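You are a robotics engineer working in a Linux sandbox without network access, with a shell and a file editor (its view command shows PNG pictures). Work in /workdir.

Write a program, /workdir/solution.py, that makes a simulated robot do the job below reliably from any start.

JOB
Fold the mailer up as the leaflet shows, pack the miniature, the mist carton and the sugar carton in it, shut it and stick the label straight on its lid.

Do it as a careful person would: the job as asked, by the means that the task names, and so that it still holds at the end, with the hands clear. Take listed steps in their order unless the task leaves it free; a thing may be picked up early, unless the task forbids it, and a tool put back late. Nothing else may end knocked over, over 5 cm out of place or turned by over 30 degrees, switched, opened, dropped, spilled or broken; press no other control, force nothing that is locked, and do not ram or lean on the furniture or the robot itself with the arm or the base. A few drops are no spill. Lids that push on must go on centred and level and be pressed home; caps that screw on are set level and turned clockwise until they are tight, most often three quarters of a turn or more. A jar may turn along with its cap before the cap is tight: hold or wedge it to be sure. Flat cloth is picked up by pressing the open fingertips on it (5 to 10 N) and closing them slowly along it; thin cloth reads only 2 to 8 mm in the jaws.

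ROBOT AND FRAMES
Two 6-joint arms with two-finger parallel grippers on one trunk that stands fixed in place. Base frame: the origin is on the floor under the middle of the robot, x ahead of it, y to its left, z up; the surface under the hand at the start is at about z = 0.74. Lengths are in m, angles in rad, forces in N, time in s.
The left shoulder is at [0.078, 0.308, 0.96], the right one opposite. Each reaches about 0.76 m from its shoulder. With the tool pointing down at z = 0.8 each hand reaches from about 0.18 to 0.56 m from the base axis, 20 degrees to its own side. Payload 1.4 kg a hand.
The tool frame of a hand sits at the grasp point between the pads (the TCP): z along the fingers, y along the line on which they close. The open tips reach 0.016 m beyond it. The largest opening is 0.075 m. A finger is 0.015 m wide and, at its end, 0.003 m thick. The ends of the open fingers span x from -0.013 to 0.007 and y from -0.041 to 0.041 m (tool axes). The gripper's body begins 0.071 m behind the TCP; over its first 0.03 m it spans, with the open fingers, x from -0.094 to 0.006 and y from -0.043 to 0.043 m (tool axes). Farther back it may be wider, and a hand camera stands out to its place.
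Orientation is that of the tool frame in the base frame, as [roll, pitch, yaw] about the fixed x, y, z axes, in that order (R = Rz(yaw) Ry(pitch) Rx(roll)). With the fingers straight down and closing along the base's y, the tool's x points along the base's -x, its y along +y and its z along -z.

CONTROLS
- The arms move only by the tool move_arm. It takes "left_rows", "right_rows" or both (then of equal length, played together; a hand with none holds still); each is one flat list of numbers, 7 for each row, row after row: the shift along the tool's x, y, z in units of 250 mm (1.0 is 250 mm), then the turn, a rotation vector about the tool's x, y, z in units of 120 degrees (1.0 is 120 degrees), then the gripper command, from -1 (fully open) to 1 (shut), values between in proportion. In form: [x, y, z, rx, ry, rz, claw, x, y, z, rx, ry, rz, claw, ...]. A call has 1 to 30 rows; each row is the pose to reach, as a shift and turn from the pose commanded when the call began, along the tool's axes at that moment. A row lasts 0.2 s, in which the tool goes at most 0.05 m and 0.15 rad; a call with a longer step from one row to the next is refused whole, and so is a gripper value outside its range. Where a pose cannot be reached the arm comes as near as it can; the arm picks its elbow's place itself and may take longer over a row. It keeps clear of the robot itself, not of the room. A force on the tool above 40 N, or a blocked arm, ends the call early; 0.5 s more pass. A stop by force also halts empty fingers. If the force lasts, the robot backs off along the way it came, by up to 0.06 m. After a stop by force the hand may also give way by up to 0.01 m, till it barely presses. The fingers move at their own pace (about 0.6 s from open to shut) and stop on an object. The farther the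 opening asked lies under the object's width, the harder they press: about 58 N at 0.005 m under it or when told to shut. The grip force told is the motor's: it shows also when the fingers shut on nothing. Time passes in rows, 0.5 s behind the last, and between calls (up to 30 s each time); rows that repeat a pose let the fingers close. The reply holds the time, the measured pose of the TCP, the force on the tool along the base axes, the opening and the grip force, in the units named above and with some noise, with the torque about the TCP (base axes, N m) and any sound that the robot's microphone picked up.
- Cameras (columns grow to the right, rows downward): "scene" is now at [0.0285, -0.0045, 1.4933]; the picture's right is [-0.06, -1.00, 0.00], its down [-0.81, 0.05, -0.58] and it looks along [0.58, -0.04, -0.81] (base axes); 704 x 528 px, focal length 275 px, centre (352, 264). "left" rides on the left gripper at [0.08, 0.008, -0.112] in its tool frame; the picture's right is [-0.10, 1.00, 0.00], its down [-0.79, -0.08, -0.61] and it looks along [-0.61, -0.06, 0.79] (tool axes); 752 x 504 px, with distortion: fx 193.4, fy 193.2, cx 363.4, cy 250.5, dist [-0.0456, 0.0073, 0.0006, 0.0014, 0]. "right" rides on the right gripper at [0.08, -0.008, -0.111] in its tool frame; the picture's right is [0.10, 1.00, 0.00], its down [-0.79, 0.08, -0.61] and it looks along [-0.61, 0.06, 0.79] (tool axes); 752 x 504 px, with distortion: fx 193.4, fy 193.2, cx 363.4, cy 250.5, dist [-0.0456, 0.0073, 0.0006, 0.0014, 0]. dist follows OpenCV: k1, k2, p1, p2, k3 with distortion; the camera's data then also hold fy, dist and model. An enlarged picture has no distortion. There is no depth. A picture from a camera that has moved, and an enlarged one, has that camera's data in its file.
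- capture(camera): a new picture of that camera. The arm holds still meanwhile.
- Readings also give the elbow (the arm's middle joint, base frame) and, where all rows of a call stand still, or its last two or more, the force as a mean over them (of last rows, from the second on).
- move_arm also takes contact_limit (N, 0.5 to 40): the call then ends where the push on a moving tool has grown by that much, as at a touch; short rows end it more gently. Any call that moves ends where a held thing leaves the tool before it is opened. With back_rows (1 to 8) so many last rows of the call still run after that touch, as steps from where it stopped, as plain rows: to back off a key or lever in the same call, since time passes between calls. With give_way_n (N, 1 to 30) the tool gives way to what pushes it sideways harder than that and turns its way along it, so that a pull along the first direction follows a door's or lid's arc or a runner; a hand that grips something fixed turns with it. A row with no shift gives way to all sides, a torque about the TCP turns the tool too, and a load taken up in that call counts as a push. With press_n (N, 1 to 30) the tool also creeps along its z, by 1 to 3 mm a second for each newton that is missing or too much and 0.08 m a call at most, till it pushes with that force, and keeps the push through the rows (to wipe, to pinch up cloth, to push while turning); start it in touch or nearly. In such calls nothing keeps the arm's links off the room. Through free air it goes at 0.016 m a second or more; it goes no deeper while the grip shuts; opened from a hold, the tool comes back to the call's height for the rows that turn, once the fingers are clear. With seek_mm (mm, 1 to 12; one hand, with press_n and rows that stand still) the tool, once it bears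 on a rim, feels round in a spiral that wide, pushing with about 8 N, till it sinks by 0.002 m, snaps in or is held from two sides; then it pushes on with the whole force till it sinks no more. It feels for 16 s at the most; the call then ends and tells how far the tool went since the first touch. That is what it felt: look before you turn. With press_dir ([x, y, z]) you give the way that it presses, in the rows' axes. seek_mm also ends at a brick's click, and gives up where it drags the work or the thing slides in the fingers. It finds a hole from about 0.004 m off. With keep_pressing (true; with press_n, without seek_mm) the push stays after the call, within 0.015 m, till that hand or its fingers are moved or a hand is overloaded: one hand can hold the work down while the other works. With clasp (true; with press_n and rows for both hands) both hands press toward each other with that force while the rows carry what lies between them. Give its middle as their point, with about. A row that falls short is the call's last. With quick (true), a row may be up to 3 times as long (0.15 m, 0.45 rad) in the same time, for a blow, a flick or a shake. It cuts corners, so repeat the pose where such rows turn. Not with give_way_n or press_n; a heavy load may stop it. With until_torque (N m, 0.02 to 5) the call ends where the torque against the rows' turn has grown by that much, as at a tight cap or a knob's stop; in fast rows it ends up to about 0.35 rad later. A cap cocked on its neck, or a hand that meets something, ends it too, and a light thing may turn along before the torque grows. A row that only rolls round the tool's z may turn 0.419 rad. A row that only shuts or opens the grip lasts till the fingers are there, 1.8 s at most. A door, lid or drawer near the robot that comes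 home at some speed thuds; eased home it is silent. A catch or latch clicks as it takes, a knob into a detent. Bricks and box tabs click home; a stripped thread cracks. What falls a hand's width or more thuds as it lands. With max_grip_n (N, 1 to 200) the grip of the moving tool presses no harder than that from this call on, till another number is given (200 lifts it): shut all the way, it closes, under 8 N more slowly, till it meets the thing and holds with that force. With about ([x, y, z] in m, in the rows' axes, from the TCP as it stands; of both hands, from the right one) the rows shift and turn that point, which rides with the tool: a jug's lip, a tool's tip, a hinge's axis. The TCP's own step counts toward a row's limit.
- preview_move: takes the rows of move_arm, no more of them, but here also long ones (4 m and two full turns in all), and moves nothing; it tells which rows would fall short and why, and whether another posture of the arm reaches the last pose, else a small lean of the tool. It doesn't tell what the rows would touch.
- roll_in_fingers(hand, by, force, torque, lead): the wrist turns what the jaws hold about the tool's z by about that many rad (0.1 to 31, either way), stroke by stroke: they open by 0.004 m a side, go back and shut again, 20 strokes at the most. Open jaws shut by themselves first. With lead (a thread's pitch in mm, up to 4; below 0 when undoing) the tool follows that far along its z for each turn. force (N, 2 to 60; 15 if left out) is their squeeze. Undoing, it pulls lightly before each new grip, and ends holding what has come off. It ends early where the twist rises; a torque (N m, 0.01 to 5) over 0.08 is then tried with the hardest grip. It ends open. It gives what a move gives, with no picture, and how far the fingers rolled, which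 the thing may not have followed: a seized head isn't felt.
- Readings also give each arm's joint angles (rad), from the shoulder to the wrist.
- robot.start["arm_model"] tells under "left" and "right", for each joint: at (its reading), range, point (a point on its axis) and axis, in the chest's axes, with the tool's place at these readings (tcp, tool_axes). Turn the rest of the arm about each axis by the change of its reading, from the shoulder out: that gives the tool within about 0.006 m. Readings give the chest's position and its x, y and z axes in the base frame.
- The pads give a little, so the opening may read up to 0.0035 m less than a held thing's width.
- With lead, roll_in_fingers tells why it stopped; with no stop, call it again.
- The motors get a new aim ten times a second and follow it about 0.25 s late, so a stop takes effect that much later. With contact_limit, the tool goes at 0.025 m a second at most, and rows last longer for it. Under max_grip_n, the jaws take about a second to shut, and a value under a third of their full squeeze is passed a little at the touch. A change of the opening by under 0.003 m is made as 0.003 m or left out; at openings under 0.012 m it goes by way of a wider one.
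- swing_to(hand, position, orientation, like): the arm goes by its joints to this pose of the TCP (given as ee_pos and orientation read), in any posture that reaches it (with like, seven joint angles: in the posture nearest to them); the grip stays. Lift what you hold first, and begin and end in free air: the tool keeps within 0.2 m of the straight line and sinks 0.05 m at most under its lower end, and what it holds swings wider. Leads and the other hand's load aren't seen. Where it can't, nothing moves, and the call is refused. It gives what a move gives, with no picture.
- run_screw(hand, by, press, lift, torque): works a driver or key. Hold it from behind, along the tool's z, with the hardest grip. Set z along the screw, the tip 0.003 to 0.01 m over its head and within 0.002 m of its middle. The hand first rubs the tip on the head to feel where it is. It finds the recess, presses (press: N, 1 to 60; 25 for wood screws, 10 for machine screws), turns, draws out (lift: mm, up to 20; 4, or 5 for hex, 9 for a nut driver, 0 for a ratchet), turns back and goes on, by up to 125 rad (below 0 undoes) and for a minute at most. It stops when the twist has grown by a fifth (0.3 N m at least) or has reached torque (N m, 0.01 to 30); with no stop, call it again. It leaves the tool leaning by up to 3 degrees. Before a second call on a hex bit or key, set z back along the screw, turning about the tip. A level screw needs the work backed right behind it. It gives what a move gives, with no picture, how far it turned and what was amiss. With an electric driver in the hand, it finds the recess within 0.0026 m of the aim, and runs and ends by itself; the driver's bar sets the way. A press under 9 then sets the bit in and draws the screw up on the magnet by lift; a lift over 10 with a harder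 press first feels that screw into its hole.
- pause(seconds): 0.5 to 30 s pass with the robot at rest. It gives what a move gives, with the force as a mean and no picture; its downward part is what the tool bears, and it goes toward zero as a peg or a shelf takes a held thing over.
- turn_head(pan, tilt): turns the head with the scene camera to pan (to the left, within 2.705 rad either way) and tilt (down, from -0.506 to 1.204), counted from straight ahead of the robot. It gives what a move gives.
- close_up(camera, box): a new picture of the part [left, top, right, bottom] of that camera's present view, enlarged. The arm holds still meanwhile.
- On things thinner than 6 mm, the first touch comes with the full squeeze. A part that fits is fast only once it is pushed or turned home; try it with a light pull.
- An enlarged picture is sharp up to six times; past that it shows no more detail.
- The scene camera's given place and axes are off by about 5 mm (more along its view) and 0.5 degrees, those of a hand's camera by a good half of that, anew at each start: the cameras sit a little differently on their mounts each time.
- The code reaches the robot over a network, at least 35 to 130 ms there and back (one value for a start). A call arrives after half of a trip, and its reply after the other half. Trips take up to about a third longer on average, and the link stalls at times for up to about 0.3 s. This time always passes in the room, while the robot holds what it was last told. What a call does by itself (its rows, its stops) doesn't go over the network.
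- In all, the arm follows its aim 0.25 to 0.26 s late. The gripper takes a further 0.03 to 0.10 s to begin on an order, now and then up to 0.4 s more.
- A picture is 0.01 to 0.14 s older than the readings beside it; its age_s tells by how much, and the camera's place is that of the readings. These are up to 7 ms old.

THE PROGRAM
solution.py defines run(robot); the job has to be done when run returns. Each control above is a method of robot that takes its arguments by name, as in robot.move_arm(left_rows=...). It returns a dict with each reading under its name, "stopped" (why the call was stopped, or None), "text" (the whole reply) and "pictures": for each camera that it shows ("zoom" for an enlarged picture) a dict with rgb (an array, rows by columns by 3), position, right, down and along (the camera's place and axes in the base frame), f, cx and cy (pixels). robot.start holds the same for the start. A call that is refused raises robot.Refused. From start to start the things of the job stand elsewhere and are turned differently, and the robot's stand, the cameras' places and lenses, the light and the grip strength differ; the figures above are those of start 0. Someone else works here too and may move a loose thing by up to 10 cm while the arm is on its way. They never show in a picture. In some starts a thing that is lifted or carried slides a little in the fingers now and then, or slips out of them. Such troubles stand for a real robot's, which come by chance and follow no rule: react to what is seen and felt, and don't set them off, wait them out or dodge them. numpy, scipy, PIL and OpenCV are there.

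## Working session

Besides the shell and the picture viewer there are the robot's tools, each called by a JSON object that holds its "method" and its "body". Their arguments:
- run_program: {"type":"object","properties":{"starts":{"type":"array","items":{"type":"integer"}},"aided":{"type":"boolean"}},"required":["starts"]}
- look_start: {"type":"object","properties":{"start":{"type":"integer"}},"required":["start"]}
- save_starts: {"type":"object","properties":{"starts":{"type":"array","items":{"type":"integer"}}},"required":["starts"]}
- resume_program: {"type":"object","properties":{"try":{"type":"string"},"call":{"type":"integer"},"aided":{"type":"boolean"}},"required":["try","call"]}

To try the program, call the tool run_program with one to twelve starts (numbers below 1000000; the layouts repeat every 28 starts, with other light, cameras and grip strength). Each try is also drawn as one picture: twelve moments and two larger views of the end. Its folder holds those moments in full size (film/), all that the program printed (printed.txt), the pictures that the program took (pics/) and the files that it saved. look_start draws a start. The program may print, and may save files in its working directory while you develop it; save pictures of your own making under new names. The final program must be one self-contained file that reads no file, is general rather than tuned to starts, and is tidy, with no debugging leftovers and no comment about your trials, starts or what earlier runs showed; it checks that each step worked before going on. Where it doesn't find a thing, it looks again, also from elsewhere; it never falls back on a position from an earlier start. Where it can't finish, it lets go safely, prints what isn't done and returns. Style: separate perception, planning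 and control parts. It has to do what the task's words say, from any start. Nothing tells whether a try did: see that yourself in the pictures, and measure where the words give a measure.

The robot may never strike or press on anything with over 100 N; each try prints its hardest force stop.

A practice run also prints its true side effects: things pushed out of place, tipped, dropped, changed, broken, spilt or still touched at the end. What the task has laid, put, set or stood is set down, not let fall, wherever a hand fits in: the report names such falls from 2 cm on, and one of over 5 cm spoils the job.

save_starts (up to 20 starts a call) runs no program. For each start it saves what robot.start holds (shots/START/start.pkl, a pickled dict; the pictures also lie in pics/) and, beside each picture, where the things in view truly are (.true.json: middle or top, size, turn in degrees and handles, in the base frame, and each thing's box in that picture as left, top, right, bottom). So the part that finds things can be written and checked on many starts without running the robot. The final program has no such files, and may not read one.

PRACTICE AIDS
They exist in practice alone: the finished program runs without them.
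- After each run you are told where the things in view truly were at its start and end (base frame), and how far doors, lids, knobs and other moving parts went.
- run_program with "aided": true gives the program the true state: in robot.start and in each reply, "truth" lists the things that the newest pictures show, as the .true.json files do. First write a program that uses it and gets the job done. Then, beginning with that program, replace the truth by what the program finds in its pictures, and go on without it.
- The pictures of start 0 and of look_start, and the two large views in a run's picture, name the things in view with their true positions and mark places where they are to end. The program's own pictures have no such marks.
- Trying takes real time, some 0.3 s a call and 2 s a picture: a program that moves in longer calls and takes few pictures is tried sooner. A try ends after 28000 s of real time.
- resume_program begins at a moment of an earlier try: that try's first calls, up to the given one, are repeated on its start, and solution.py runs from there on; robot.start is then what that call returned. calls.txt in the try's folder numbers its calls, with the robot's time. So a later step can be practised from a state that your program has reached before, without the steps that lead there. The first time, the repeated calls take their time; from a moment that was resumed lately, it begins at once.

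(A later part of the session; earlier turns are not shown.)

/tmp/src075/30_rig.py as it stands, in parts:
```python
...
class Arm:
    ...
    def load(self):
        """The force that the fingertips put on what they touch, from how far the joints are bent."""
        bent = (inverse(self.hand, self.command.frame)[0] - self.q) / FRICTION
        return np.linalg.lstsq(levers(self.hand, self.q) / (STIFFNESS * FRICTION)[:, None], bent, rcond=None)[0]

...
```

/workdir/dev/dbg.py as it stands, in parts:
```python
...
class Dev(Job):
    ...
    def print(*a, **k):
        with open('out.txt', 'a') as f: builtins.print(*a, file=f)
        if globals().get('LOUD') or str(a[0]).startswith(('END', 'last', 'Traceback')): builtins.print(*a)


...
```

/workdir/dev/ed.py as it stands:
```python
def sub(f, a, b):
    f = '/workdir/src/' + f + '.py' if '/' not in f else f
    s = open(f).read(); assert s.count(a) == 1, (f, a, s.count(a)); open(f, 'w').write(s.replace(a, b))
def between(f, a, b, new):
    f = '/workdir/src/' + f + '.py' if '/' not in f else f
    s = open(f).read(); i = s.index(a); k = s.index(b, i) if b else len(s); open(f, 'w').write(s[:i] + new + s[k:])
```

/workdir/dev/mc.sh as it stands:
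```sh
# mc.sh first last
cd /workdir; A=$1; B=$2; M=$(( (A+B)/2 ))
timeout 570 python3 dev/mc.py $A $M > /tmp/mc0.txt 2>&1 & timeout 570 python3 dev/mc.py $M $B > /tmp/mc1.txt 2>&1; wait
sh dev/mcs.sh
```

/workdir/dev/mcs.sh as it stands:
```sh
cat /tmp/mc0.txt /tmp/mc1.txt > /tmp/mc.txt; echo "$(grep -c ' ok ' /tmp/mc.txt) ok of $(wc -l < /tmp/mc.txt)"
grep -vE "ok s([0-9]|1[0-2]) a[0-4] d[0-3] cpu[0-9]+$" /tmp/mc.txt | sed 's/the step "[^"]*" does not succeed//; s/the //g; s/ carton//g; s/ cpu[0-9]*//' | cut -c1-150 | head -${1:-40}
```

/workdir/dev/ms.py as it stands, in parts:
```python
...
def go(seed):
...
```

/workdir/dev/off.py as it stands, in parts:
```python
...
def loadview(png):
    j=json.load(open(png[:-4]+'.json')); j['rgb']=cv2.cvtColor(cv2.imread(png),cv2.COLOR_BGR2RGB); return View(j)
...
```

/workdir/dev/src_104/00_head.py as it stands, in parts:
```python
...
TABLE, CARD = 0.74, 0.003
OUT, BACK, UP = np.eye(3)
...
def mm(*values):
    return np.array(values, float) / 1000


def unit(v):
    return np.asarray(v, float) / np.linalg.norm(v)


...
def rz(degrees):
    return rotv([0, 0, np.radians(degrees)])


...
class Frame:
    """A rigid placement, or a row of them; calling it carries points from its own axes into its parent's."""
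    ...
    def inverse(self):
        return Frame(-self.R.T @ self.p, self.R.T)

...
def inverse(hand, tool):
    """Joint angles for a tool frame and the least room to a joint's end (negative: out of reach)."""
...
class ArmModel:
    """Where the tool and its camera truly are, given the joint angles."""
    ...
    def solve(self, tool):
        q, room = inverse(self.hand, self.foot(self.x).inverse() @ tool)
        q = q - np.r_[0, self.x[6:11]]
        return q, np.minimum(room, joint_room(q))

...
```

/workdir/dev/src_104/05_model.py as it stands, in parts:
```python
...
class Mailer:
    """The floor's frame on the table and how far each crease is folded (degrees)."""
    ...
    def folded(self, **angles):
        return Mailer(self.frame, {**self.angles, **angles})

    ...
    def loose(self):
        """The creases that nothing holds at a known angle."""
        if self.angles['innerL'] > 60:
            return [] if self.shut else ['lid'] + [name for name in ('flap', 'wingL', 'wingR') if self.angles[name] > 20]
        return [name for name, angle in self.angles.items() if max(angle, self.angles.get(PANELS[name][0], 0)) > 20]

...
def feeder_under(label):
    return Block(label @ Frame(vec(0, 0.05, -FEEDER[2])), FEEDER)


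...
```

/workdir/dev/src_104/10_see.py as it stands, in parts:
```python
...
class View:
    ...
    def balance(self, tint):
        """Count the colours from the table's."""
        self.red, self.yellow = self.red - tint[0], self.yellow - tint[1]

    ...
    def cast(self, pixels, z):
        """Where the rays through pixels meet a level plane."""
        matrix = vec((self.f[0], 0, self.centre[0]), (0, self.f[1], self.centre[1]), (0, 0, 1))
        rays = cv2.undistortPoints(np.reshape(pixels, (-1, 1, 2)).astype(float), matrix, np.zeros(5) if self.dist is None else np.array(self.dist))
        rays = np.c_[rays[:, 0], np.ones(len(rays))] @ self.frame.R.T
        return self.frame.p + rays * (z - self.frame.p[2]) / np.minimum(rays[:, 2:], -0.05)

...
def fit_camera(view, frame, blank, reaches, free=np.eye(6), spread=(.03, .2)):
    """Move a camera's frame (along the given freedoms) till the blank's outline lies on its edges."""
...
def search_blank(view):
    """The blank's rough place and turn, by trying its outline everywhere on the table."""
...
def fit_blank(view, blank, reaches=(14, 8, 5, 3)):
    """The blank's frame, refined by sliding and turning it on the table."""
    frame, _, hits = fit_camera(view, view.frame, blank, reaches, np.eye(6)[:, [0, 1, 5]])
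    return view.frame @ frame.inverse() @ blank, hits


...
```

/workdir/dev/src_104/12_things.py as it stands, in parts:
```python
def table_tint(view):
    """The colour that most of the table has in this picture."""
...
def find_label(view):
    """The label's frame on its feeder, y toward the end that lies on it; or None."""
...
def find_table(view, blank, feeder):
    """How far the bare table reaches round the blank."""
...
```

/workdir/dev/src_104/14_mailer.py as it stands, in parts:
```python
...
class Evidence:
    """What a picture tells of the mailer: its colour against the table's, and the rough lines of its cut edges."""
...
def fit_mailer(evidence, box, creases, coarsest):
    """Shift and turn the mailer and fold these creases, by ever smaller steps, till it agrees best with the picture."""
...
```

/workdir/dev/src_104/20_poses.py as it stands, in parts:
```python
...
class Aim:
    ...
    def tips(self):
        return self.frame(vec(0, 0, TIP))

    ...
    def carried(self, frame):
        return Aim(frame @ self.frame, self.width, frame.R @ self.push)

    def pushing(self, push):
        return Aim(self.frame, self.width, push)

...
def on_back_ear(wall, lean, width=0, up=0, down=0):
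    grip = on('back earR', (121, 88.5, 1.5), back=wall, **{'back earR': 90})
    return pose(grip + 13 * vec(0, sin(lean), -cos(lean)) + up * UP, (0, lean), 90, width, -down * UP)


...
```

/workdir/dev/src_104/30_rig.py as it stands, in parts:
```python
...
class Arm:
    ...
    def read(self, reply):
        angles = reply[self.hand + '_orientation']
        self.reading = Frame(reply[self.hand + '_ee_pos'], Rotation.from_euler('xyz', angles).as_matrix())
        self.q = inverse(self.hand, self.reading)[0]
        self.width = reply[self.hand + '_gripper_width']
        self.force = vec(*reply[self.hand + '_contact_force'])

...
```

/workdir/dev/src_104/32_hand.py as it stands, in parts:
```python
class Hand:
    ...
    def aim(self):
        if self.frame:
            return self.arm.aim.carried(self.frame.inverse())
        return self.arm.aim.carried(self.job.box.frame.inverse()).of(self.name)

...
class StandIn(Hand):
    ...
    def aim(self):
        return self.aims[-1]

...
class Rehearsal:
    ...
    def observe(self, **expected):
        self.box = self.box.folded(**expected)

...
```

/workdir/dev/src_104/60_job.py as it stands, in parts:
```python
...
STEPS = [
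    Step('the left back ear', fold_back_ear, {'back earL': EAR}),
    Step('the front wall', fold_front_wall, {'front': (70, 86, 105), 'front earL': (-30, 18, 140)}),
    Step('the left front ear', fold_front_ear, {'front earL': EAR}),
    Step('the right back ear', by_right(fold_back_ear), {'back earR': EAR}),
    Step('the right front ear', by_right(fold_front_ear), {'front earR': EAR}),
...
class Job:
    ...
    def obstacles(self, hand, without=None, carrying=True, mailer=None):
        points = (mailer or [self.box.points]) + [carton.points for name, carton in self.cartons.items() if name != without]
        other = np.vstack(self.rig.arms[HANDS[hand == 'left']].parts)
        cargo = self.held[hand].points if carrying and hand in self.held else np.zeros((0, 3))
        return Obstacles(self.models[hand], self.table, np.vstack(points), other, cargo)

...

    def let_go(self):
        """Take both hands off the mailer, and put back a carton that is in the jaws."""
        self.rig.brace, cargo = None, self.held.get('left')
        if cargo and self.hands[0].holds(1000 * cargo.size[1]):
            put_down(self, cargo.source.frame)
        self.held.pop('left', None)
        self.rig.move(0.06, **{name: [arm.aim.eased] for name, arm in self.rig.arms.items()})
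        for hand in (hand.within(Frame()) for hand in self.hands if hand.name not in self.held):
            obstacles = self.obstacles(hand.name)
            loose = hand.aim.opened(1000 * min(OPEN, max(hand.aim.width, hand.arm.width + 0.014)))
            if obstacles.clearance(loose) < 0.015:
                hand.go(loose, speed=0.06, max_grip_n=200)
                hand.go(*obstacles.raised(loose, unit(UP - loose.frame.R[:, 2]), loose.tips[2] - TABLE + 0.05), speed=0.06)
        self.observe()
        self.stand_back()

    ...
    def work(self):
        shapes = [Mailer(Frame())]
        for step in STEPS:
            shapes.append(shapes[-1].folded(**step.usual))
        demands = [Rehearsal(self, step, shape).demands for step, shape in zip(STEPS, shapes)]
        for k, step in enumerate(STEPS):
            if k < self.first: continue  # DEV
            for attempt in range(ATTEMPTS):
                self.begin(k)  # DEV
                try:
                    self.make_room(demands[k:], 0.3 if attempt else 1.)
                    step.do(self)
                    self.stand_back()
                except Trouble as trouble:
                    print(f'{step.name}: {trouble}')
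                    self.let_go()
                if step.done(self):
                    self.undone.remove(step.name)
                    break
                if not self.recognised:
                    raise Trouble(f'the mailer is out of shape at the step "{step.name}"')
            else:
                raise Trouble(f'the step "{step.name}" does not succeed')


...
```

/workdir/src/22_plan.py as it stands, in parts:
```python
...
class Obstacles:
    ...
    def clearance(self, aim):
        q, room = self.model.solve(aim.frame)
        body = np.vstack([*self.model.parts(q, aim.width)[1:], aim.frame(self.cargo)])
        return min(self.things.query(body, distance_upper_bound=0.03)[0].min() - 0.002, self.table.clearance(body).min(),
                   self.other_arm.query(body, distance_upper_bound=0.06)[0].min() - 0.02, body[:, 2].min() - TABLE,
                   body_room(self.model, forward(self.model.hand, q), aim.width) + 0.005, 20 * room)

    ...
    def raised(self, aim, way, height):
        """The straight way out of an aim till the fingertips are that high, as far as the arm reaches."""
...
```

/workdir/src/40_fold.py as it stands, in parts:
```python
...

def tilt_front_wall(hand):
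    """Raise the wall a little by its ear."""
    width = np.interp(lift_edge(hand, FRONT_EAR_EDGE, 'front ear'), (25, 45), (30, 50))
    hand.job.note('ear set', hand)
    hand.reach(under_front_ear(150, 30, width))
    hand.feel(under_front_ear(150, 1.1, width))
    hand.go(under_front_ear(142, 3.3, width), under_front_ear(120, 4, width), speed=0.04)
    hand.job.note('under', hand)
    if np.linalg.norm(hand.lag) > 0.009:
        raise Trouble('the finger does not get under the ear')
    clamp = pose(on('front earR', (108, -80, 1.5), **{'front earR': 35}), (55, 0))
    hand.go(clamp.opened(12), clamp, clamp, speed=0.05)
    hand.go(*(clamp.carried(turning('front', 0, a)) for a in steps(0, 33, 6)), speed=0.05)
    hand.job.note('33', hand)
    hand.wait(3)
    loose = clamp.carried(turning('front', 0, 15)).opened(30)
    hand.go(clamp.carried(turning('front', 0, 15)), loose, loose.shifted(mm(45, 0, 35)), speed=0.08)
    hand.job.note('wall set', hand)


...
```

```bash
cd /workdir && cat > dev/knocks.py <<'E'
"""things moved during aided runs: knocks.py RUN"""
import sys,glob,pickle,numpy as np
for d in sorted(glob.glob(f'/workdir/runs/{sys.argv[1]}_start*')):
    last={}; out=[]
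    for f in sorted(glob.glob(d+'/log*.pkl')):
        for e in pickle.load(open(f,'rb')):
            for n,t in e['T'].items():
                if 'now' in t or n in('mailer','label') or 'label' in n and 'feeder' not in n and 'printer' not in n: continue
                p=np.array(t.get('centre',t.get('top',[0,0,0]))); y=t.get('yaw',0)
                if n in last and p[2]<1.2:
                    dp=np.linalg.norm(p-last[n][0]); dy=(y-last[n][1]+180)%360-180
                    carton=n in('miniature','mist carton','sugar carton')
                    if (dp>0.003 or abs(dy)>2) and not (carton and (dp>0.04 or e['step']>7)): out.append(f"{n[:7]}@{e['step']}#{e['n']}:{dp*1000:.0f}/{dy:.0f}")
                last[n]=(p,y)
    print(d.split('/')[-1],*out)
print(list(last))
E
python3 dev/knocks.py 098; python3 dev/knocks.py 087
```

```text
098_start288 mist ca@0#116:31/0 inside@0#175:93/20 inside@0#198:15/2 inside@3#428:34/12 inside@3#451:3/1 inside@5#642:23/3 inside@5#649:23/0 inside@5#653:9/5 inside@5#659:6/-3 inside@5#681:3/1 inside@6#699:22/-32 inside@6#716:34/0 inside@6#723:34/0 inside@6#735:7/0 inside@6#764:9/0 inside@7#777:3/1 inside@7#784:92/20 inside@12#984:30/-3 inside@13#1069:5/3
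098_start291 inside@0#124:87/-69 miniatu@0#145:39/0 miniatu@0#183:28/7 inside@0#199:39/-56 inside@0#222:14/-9 inside@1#322:54/-11 inside@2#450:3/-2 inside@3#475:49/12 inside@5#604:3/-1 inside@5#641:23/1 inside@5#648:24/0 inside@5#652:4/2 inside@5#658:6/-3 inside@5#661:6/-3 inside@5#677:4/1 inside@5#696:8/4 inside@6#714:175/2 inside@6#729:35/0 inside@6#736:35/0 inside@6#745:4/0 inside@6#748:5/0 inside@6#756:3/0 inside@6#759:3/0 inside@6#777:8/0 inside@7#795:59/2 inside@11#962:8/-9 inside@12#1019:50/-1 inside@13#1102:6/3
098_start297 inside@0#77:12/-5 sugar c@0#77:37/-8 inside@0#163:85/16 inside@1#263:25/-6 inside@1#359:3/-2 inside@3#418:5/9 inside@5#570:4/-2 inside@5#584:24/3 miniatu@5#591:37/4 inside@5#591:25/0 inside@5#595:7/4 inside@5#601:7/-4 inside@5#604:5/-2 miniatu@6#649:28/4 inside@6#649:160/-8 miniatu@6#664:4/1 inside@6#664:33/-1 inside@6#671:33/1 inside@6#712:6/-1 inside@7#730:37/22 miniatu@7#743:36/-2 inside@10#882:3/-1 inside@11#913:6/-19 inside@13#1029:16/8
098_start308 inside@0#177:135/19 inside@0#200:21/4 inside@1#373:3/-2 inside@3#430:16/12 inside@5#596:21/2 inside@5#603:21/0 inside@5#607:4/2 inside@5#613:6/-3 inside@5#616:4/-2 inside@5#624:3/0 inside@5#643:4/2 inside@6#661:63/-8 inside@6#676:34/0 inside@6#683:33/0 inside@6#692:4/1 inside@6#695:3/0 inside@6#703:4/0 inside@6#706:3/0 inside@6#724:6/0 inside@12#920:48/1 inside@13#1003:9/5
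098_start309 inside@0#125:45/33 inside@0#148:3/5 inside@1#317:3/-1 inside@2#345:4/-3 inside@3#376:88/12 inside@4#474:12/3 inside@5#524:3/-1 inside@5#561:22/1 inside@5#568:22/0 inside@5#572:6/3 inside@5#578:6/-3 inside@5#581:7/-4 inside@5#608:4/2 inside@6#626:131/-9 inside@6#641:33/0 inside@6#648:33/0 inside@6#660:8/-1 inside@6#689:7/-1 inside@7#700:3/1 inside@7#707:77/2 inside@12#907:44/-1 inside@13#992:7/4
098_start312 mist ca@0#120:24/0 mist ca@0#138:18/-4 mist ca@0#158:32/0 inside@0#186:6/3 inside@1#359:3/-1 inside@2#387:5/-4 inside@3#416:18/13 inside@5#575:4/-2 inside@5#612:21/2 inside@5#619:21/1 inside@5#623:6/4 inside@5#629:6/-4 inside@5#632:4/-2 inside@5#656:4/-1 inside@5#664:5/-1 inside@5#667:4/1 inside@5#672:5/-1 inside@5#675:4/0 inside@5#691:9/5 inside@6#732:29/-6 inside@6#747:33/0 inside@6#754:33/0 inside@6#766:3/0 inside@6#795:4/0 inside@7#813:79/1 inside@13#1038:8/10 inside@13#1092:10/5
098_start313 inside@0#80:8/5 inside@1#207:3/-1 inside@1#211:3/0 inside@5#486:3/-1 inside@5#525:22/2 inside@5#532:22/0 inside@5#536:4/3 inside@5#542:7/-4 inside@5#545:6/-4 inside@5#572:4/2 inside@6#583:3/0 inside@6#590:161/2 inside@6#605:34/0 inside@6#612:33/0 inside@6#624:4/0 inside@6#653:3/0 inside@7#671:119/1 miniatu@7#697:6/-4 inside@7#719:4/-1 inside@12#908:3/1 inside@13#982:8/4
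098_start314 inside@1#172:20/-11 inside@1#222:3/-1 inside@1#226:3/0 inside@4#397:4/-1 mist ca@5#451:35/0 inside@5#503:19/10 inside@5#566:23/3 inside@5#573:24/0 inside@5#577:6/3 inside@5#583:4/-2 inside@5#586:9/-5 inside@5#613:4/2 inside@6#631:186/0 inside@6#646:34/0 inside@6#653:34/0 inside@6#665:5/-1 inside@6#694:4/0 inside@7#712:160/2 inside@11#881:20/-10 inside@12#930:51/-2 inside@13#1013:8/4
098_start316 inside@0#136:94/20 inside@1#309:3/-2 inside@3#366:46/21 inside@4#469:6/2 inside@5#536:22/-1 inside@5#543:23/1 inside@5#547:4/2 inside@5#553:6/-3 inside@5#556:3/-1 inside@5#564:6/0 inside@5#583:7/4 inside@6#601:19/-37 inside@6#618:38/-1 inside@6#625:37/1 inside@6#637:8/-1 inside@6#648:3/-1 inside@6#666:12/-1 inside@7#679:4/0 inside@7#686:121/22 inside@13#914:3/1 inside@13#921:39/5 inside@13#975:6/4
098_start322 inside@0#115:16/7 inside@1#246:4/-2 inside@1#250:3/1 inside@3#349:54/14 inside@5#540:3/-1 inside@5#577:23/2 inside@5#584:24/0 inside@5#588:7/5 inside@5#594:6/-4 inside@5#597:4/-2 inside@5#605:5/-1 inside@6#642:7/-18 inside@6#657:33/0 inside@6#664:33/0 inside@6#676:3/0 inside@6#687:3/-1 inside@6#705:7/-1 inside@7#723:103/10 inside@13#954:10/8 inside@13#1006:13/7
098_start325 inside@0#77:12/-5 sugar c@0#77:36/-6 inside@0#162:78/16 inside@1#264:24/-5 inside@1#358:4/-2 inside@2#388:3/-2 inside@3#417:8/10 inside@5#628:4/-2 inside@5#665:23/3 inside@5#672:23/-1 inside@5#676:5/3 inside@5#682:6/-3 inside@5#685:7/-3 inside@5#712:4/2 inside@6#730:137/-7 inside@6#745:35/0 inside@6#752:35/0 inside@6#761:5/0 inside@6#764:4/-1 inside@6#772:4/0 inside@6#775:3/0 inside@6#793:8/-1 inside@7#811:38/22 inside@11#978:22/-19 inside@13#1060:65/-3 inside@13#1112:12/7
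098_start326 mist ca@0#86:36/0 mist ca@0#124:9/-5 inside@0#138:36/0 inside@3#366:25/10 inside@5#523:5/-1 inside@5#531:3/0 inside@5#560:22/3 inside@5#567:22/0 inside@5#571:6/4 inside@5#577:6/-4 inside@5#580:8/-3 inside@6#625:131/1 inside@6#640:35/0 inside@6#647:35/0 inside@6#656:3/0 inside@6#659:4/0 inside@6#667:4/0 inside@6#670:4/-1 inside@6#688:5/0 inside@7#706:76/-9 inside@12#902:37/1 inside@13#1003:4/-1 inside@13#1060:6/4
['miniature', 'inside', 'mist carton', 'sugar carton', 'label feeder']
087_start144 inside@0#114:11/4 inside@1#287:4/-2 inside@2#315:4/-4 inside@3#344:37/14 miniatu@5#488:26/30 inside@5#540:21/2 inside@5#547:21/0 inside@5#551:6/4 inside@5#557:8/-5 inside@6#605:92/-8 inside@6#620:33/0 inside@6#627:32/0 inside@13#893:11/11 inside@13#947:8/4
087_start151 inside@0#149:77/-36 inside@0#176:5/-69 inside@1#329:60/-37 inside@4#558:4/-1 inside@5#657:23/3 inside@5#664:23/0 inside@5#668:7/4 inside@5#674:8/-4 inside@5#677:7/-2 inside@5#704:4/2 inside@6#722:126/4 inside@6#737:34/0 inside@6#744:33/0 inside@6#756:9/0 inside@6#785:9/0 inside@7#803:68/-8 miniatu@7#816:31/0 inside@12#1013:37/0 inside@13#1096:12/6
087_start154 inside@0#115:7/8 inside@2#316:3/1 inside@3#345:55/13 miniatu@5#475:39/6 inside@5#527:23/0 inside@5#588:23/2 inside@5#595:23/0 inside@5#599:5/3 inside@5#605:6/-4 inside@5#608:5/-3 inside@6#653:115/-10 inside@6#668:35/0 inside@6#675:34/0 inside@6#687:4/0 inside@6#695:4/0 inside@6#698:4/-1 inside@6#707:3/1 inside@6#716:8/-1 inside@12#920:43/2 inside@13#1003:13/7
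087_start156 inside@0#146:134/-4 inside@1#321:4/-3 inside@3#378:3/12 inside@5#578:23/3 inside@5#585:24/0 inside@5#589:7/4 inside@5#595:8/-4 inside@5#598:4/-2 inside@6#635:143/-8 inside@6#650:35/0 inside@6#657:34/0 inside@6#666:3/0 inside@6#669:4/0 inside@6#698:4/0 inside@7#716:100/1 inside@8#774:3/-1 inside@13#1034:9/5 inside@13#1037:7/4
087_start17 inside@0#116:76/4 inside@1#220:55/1 inside@2#346:7/3 inside@3#375:15/7 inside@4#476:5/-2 inside@5#506:3/0 inside@5#529:3/-1 inside@5#543:24/2 inside@5#550:24/0 inside@5#554:7/4 inside@5#560:7/-3 inside@5#563:12/-4 inside@5#590:6/3 inside@6#608:155/-8 inside@6#623:32/0 inside@6#630:31/0 inside@6#642:6/0 inside@6#650:6/0 inside@6#653:4/-1 inside@6#662:3/1 inside@6#671:7/0 inside@7#689:64/0 inside@11#868:3/0 inside@12#899:38/0 inside@12#910:3/1 inside@13#982:8/4
087_start173 inside@0#80:14/6 miniatu@5#452:37/6 inside@5#466:37/2 inside@5#527:22/2 inside@5#534:22/0 inside@5#538:5/3 inside@5#544:9/-5 inside@5#547:3/-2 inside@6#592:156/2 inside@6#607:34/0 inside@6#614:34/0 inside@6#626:7/0 inside@6#655:5/0 inside@7#673:79/2 miniatu@7#699:11/-15 inside@12#895:45/-1 inside@13#980:12/7
087_start174 inside@1#172:13/-11 inside@2#292:4/-3 inside@5#488:19/14 inside@5#551:21/2 inside@5#558:22/1 inside@5#562:6/4 inside@5#568:5/-3 inside@5#571:7/-4 inside@5#598:3/2 inside@6#616:158/-9 inside@6#631:36/0 inside@6#638:36/0 inside@6#650:6/-1 inside@6#679:7/1 inside@7#697:138/0 inside@13#962:11/9 inside@13#1019:6/3 inside@13#1030:7/-3 inside@13#1100:27/16 inside@13#1111:20/-11 inside@13#1172:7/4
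087_start177 inside@0#115:51/5 inside@1#286:3/-2 inside@2#314:4/-2 inside@3#343:33/13 inside@5#505:23/2 inside@5#512:22/0 inside@5#525:5/-3 inside@6#562:65/-19 inside@6#577:35/0 inside@6#584:34/0 inside@6#593:4/1 inside@6#596:3/0 inside@6#604:8/-1 inside@6#607:5/0 inside@6#616:4/1 inside@6#625:13/-1 inside@7#643:140/10 inside@12#841:30/0 inside@13#924:8/4
087_start186 inside@0#91:23/0 inside@2#292:4/2 inside@3#321:36/8 miniatu@5#465:35/7 inside@5#517:22/3 inside@5#524:22/-1 inside@5#528:6/4 inside@5#534:6/-4 inside@5#537:6/-3 inside@5#553:5/1 inside@5#572:3/1 inside@6#590:128/0 inside@6#605:31/0 inside@6#612:31/0 inside@6#624:3/0 inside@6#632:4/0 inside@6#635:3/-1 inside@6#653:8/0 inside@7#664:3/1 inside@7#671:60/-9 inside@12#869:49/0 inside@13#952:7/4
087_start187 inside@0#151:47/37 inside@0#174:4/5 inside@1#301:3/-1 inside@1#305:3/0 inside@3#402:19/10 mist ca@5#544:27/-11 inside@5#596:22/1 inside@5#603:22/0 inside@5#607:4/2 inside@5#613:6/-3 inside@5#616:9/-4 inside@5#651:6/4 inside@6#669:72/-8 inside@6#684:35/0 inside@6#697:35/1 inside@6#734:33/0 inside@6#741:32/0 inside@6#753:5/0 inside@6#782:5/0 inside@12#984:44/0 inside@13#1071:7/4
087_start33 inside@0#80:6/6 inside@1#207:3/-1 inside@1#211:3/0 inside@2#282:4/2 inside@4#430:3/-1 inside@5#489:17/2 inside@5#513:4/0 inside@5#521:3/0 inside@5#550:22/2 inside@5#557:22/1 inside@5#561:7/3 inside@5#567:8/-4 inside@5#570:4/-2 inside@6#615:152/0 inside@6#630:35/0 inside@6#637:34/0 inside@6#646:3/0 inside@6#649:3/0 inside@6#657:3/0 inside@6#678:3/0 inside@7#696:92/2 inside@12#890:26/0 inside@13#977:10/6
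087_start8 inside@0#131:112/21 inside@1#306:4/-2 inside@2#334:3/1 inside@2#338:5/-3 inside@3#363:25/14 inside@5#529:23/2 inside@5#536:23/0 inside@5#540:5/3 inside@5#546:6/-4 inside@5#549:6/-2 inside@5#557:4/0 inside@5#576:6/3 inside@6#594:79/-20 inside@6#609:35/0 inside@6#616:35/0 inside@6#625:3/0 inside@6#628:6/0 inside@6#657:7/0 inside@10#795:18/10 inside@12#875:20/-3 inside@13#962:7/4 inside@14#1024:9/1
['miniature', 'inside', 'mist carton', 'sugar carton', 'label feeder', 'leaflet']
```

```bash
cd /workdir && sed -i "s/or n in('mailer','label')/or n in('mailer','label','inside')/" dev/knocks.py && python3 - <<'E'
exec(open('/workdir/dev/ed.py').read())
sub('60_job','''    def let_go(self):
        """Take both hands off the mailer, and put back a carton that is in the jaws."""''','''    def let_go(self, doubts=()):
        """Put back a carton that is in the jaws, and take both hands off the mailer, whose creases in doubt may be at any angle."""''')
sub('60_job','''            if obstacles.clearance(loose) < 0.015:
                hand.go(loose, speed=0.06, max_grip_n=200)
                hand.go(*obstacles.raised(loose, unit(UP - loose.frame.R[:, 2]), loose.tips[2] - TABLE + 0.05), speed=0.06)
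        self.observe()
''','''            if obstacles.clearance(loose) < 0.015 or obstacles.things.query(loose.tips)[0] < 0.08:
                height = max(loose.tips[2] - TABLE + 0.05, 0.1)
                hand.go(loose, speed=0.06, max_grip_n=200)
                hand.go(*obstacles.raised(loose, unit(UP - loose.frame.R[:, 2]), height), speed=0.06)
        self.observe(doubts)
''')
sub('60_job','''                    print(f'{step.name}: {trouble}')
                    self.let_go()''','''                    print(f'{step.name}: {trouble}')
                    self.let_go(step.folds)''')
sub('40_fold','''        tilt_front_wall(hand)
    swing_over''','''        tilt_front_wall(hand)
    holder.go(holder.aim.pushing(-18 * UP))
    swing_over''')
E
python3 - <<'E'
import glob,cv2,numpy as np,os
fs=sorted(glob.glob('runs/102_start25/pics/*_zoom.png'),key=lambda f:int(os.path.basename(f).split('_')[0]))
print([os.path.basename(f).split('_')[0] for f in fs])
E
grep pause runs/102_start25/calls.txt | tr '\n' ' '
```

```text
['005', '006', '007', '008', '009', '076', '077', '078', '082', '086', '106', '110', '186', '190', '193', '209', '213', '305', '308', '330', '334', '404', '407', '431', '432', '465', '500', '503', '519', '522', '526', '541', '544', '550', '551', '558', '561', '564', '569', '570', '601', '611', '623', '624', '627', '665', '668', '673', '684', '687', '704', '707', '747', '752', '757', '766', '767', '804', '805', '844', '845', '882', '885', '890', '899', '902', '907', '932', '935', '940', '961', '964', '969', '978', '981', '986', '1009', '1012', '1027', '1077', '1078', '1079', '1096', '1097', '1133']
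151 180.8 s pause 223 266.6 s pause 262 301.2 s pause 287 352.4 s pause 356 418.3 s pause 383 468.9 s pause 535 659.3 s pause 542 673.7 s pause 562 706.2 s pause 865 1048.9 s pause 893 1093.1 s pause 940 1160.6 s pause 
```

```bash
cd /workdir && python3 - <<'E'
import glob,cv2,numpy as np,os
ims=[]
for n in (541,544,550,551,558,561,564,569,570):
    im=cv2.resize(cv2.imread(f'runs/102_start25/pics/{n}_zoom.png'),(400,300),interpolation=cv2.INTER_AREA); cv2.putText(im,str(n),(4,16),0,0.55,(0,0,255),2); ims.append(im)
cv2.imwrite('pics/m.png',np.vstack([np.hstack(ims[i:i+3]) for i in range(0,9,3)]))
E
```

```text
(no output)
```

View /workdir/pics/m.png

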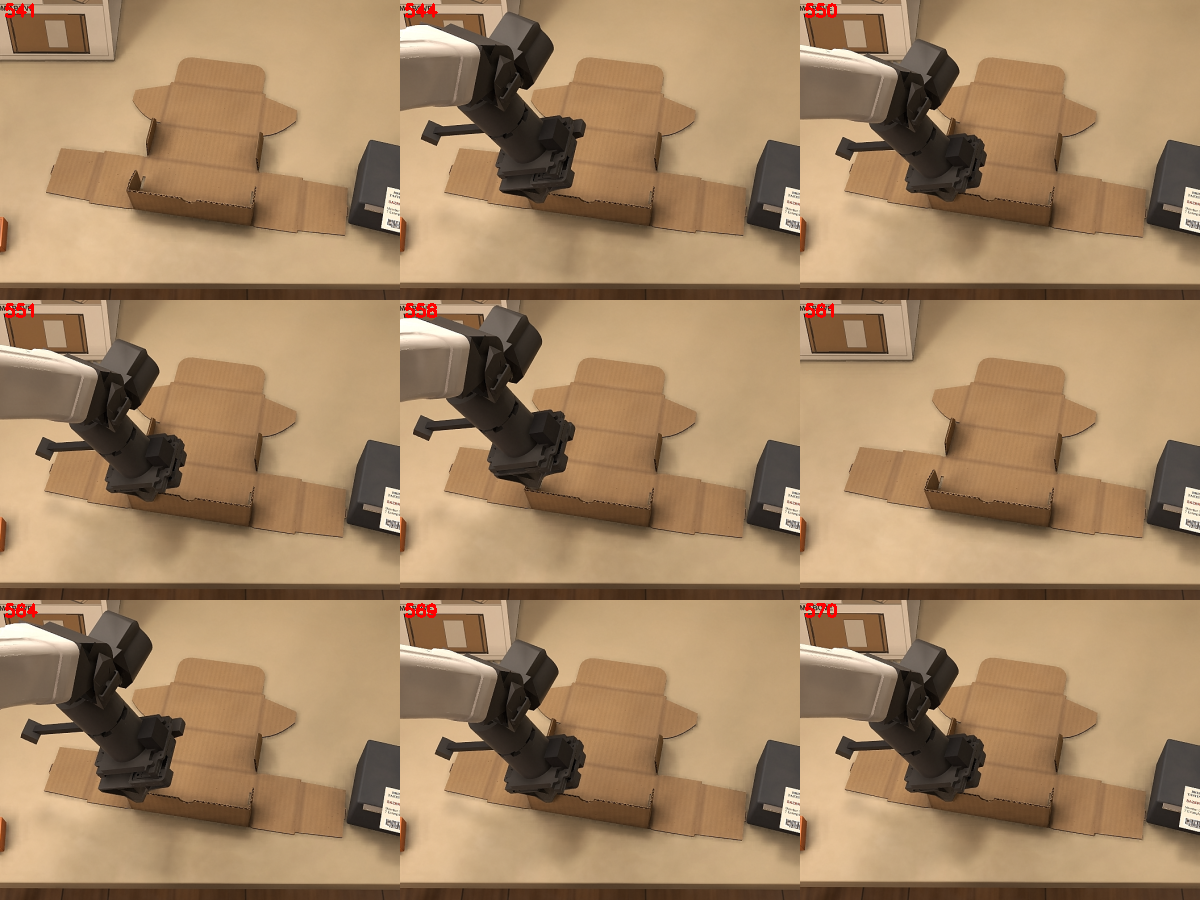

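```bash
cd /workdir && grep -n "def on_back_ear" -A8 src/20_poses.py; cat > /tmp/t25.py <<'E'
exec(open('/workdir/dev/off.py').read())
s=25
d=f'/workdir/runs/102_start{s}/pics/'
fs=sorted(glob.glob(d+'*_zoom.png'),key=lambda f:int(os.path.basename(f).split('_')[0]))
sc=sorted(glob.glob(d+'*_scene.png'))
blank,score=search_blank(loadview(sc[-1] if len(sc)<3 else sc[1]))
v=loadview(fs[0]); blank=fit_blank(v,blank)[0]
E=fit_camera(v, v.frame, blank, (3, 2), spread=(.005, .01))[0] @ v.frame.inverse()
v0=v=loadview(fs[1]); v.frame=E@v.frame; tint=table_tint(v); v.balance(tint)
label=find_label(v)
t=find_table(v,blank,feeder_under(label))
sh=Mailer(Frame())
for st in STEPS[:5]: sh=sh.folded(**st.usual)
v=loadview(d+'541_zoom.png'); v.frame=E@v.frame; v.balance(tint)
ev=Evidence(v,t,[]); c=v.cast(v.size/2,TABLE+0.04)[0]
box=fit_mailer(ev,Mailer(Frame([c[0],c[1],TABLE],rz(-98))@Frame(mm(0,-50,0)),sh.angles),sh.loose,32)
print(box.frame.p,box.frame.yaw,{k:round(a) for k,a in box.angles.items() if a})
v=loadview(d+'551_zoom.png'); v.frame=E@v.frame; v.balance(tint); ev=Evidence(v,t,[])
for a in (0,40,90):
    b=fit_mailer(ev,box.folded(back=a,front=90,flap=0,lid=0),['back'],16); print(a,b.angles['back'],ev.score(b))
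m=ArmModel('right')
for w in (0,16,20,30,50,80):
    aim=on_back_ear(w,0,30,40).carried(box.frame); print(w,aim.frame.p,m.solve(aim.frame))
for a in range(0,61,10):
    aim=on_back_ear(a,a).carried(box.frame); print(a,aim.frame.p,m.solve(aim.frame)[1])
E
python3 /tmp/t25.py
```

```text
124:def on_back_ear(wall, lean, width=0, up=0, down=0):
125-    grip = on('back earR', (121, 88.5, 1.5), back=wall, **{'back earR': 90})
126-    return pose(grip + 13 * vec(0, sin(lean), -cos(lean)) + up * UP, (0, lean), 90, width, -down * UP)
127-
128-
129-def against_lid(angle, clear=0):
130-    return pose(on('flap', (-40, 245, 6 + clear), back=90, lid=angle), (45, 15 - angle / 3), 20, push=(clear == 0) * vec(0, cos(angle), sin(angle)))
131-
132-
[0.4159 0.0379 0.74  ] -99.0 {'front': 86, 'front earL': 96, 'back earL': 97, 'front earR': 88, 'back earR': 91}
0 -1.0 70281.9347787962
40 -1.0 70281.9347787962
90 83.5 64505.61458276199
0 [ 0.4893 -0.0649  0.8155] (array([0.4499, 1.2924, 0.4254, 1.4237, 1.5708, 0.6069]), np.float64(0.014740568108180252))
16 [ 0.4792 -0.0633  0.8259] (array([0.4611, 1.1842, 0.5997, 1.3577, 1.5708, 0.6182]), np.float64(0.05542225746875203))
20 [ 0.4763 -0.0628  0.828 ] (array([0.4644, 1.1599, 0.639 , 1.3427, 1.5708, 0.6215]), np.float64(0.06814529437680683))
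30 [ 0.4684 -0.0615  0.8323] (array([0.4736, 1.1028, 0.733 , 1.3058, 1.5708, 0.6307]), np.float64(0.1038804634226868))
50 [ 0.451  -0.0588  0.8366] (array([0.4946, 1.0034, 0.906 , 1.2322, 1.5708, 0.6517]), np.float64(0.18885716086160817))
80 [ 0.4248 -0.0546  0.8312] (array([0.5286, 0.8968, 1.1261, 1.1187, 1.5708, 0.6857]), np.float64(0.3319362249771707))
0 [ 0.4893 -0.0649  0.7755] 0.054400243283998506
10 [ 0.4828 -0.0638  0.7823] 0.30649914869571177
20 [ 0.4753 -0.0626  0.7878] 0.5601460849242409
30 [ 0.4669 -0.0613  0.7919] 0.8100347769000656
40 [ 0.458  -0.0599  0.7945] 1.0493305453602209
50 [ 0.4487 -0.0584  0.7955] 0.9036845145755046
60 [ 0.4394 -0.057   0.7949] 0.7550012836406901
```

```bash
cd /workdir && sh dev/mc.sh 400 460
```

```text
56 ok of 57
413 FAIL@1  s48 a2 d1 [mailer cannot be brought to its place]x4
434 ok s10 a3 d1 pushed
```

```bash
cd /workdir && python3 dev/final.py && cp solution.py dev/sol_105.py && rm -rf dev/src_105 && cp -r src dev/src_105 && wc solution.py && grep -n "DEV\|\.note(\|pickle\|open(" solution.py | head
```

```text
unused local holds ['width']
unused local follow ['most', 'speed']
unused local lies_flat ['panel']
unused local label_offset ['expected']
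2562 lines; longest 149
  2562  14193 120622 solution.py
306:    def stands_open(self):
```

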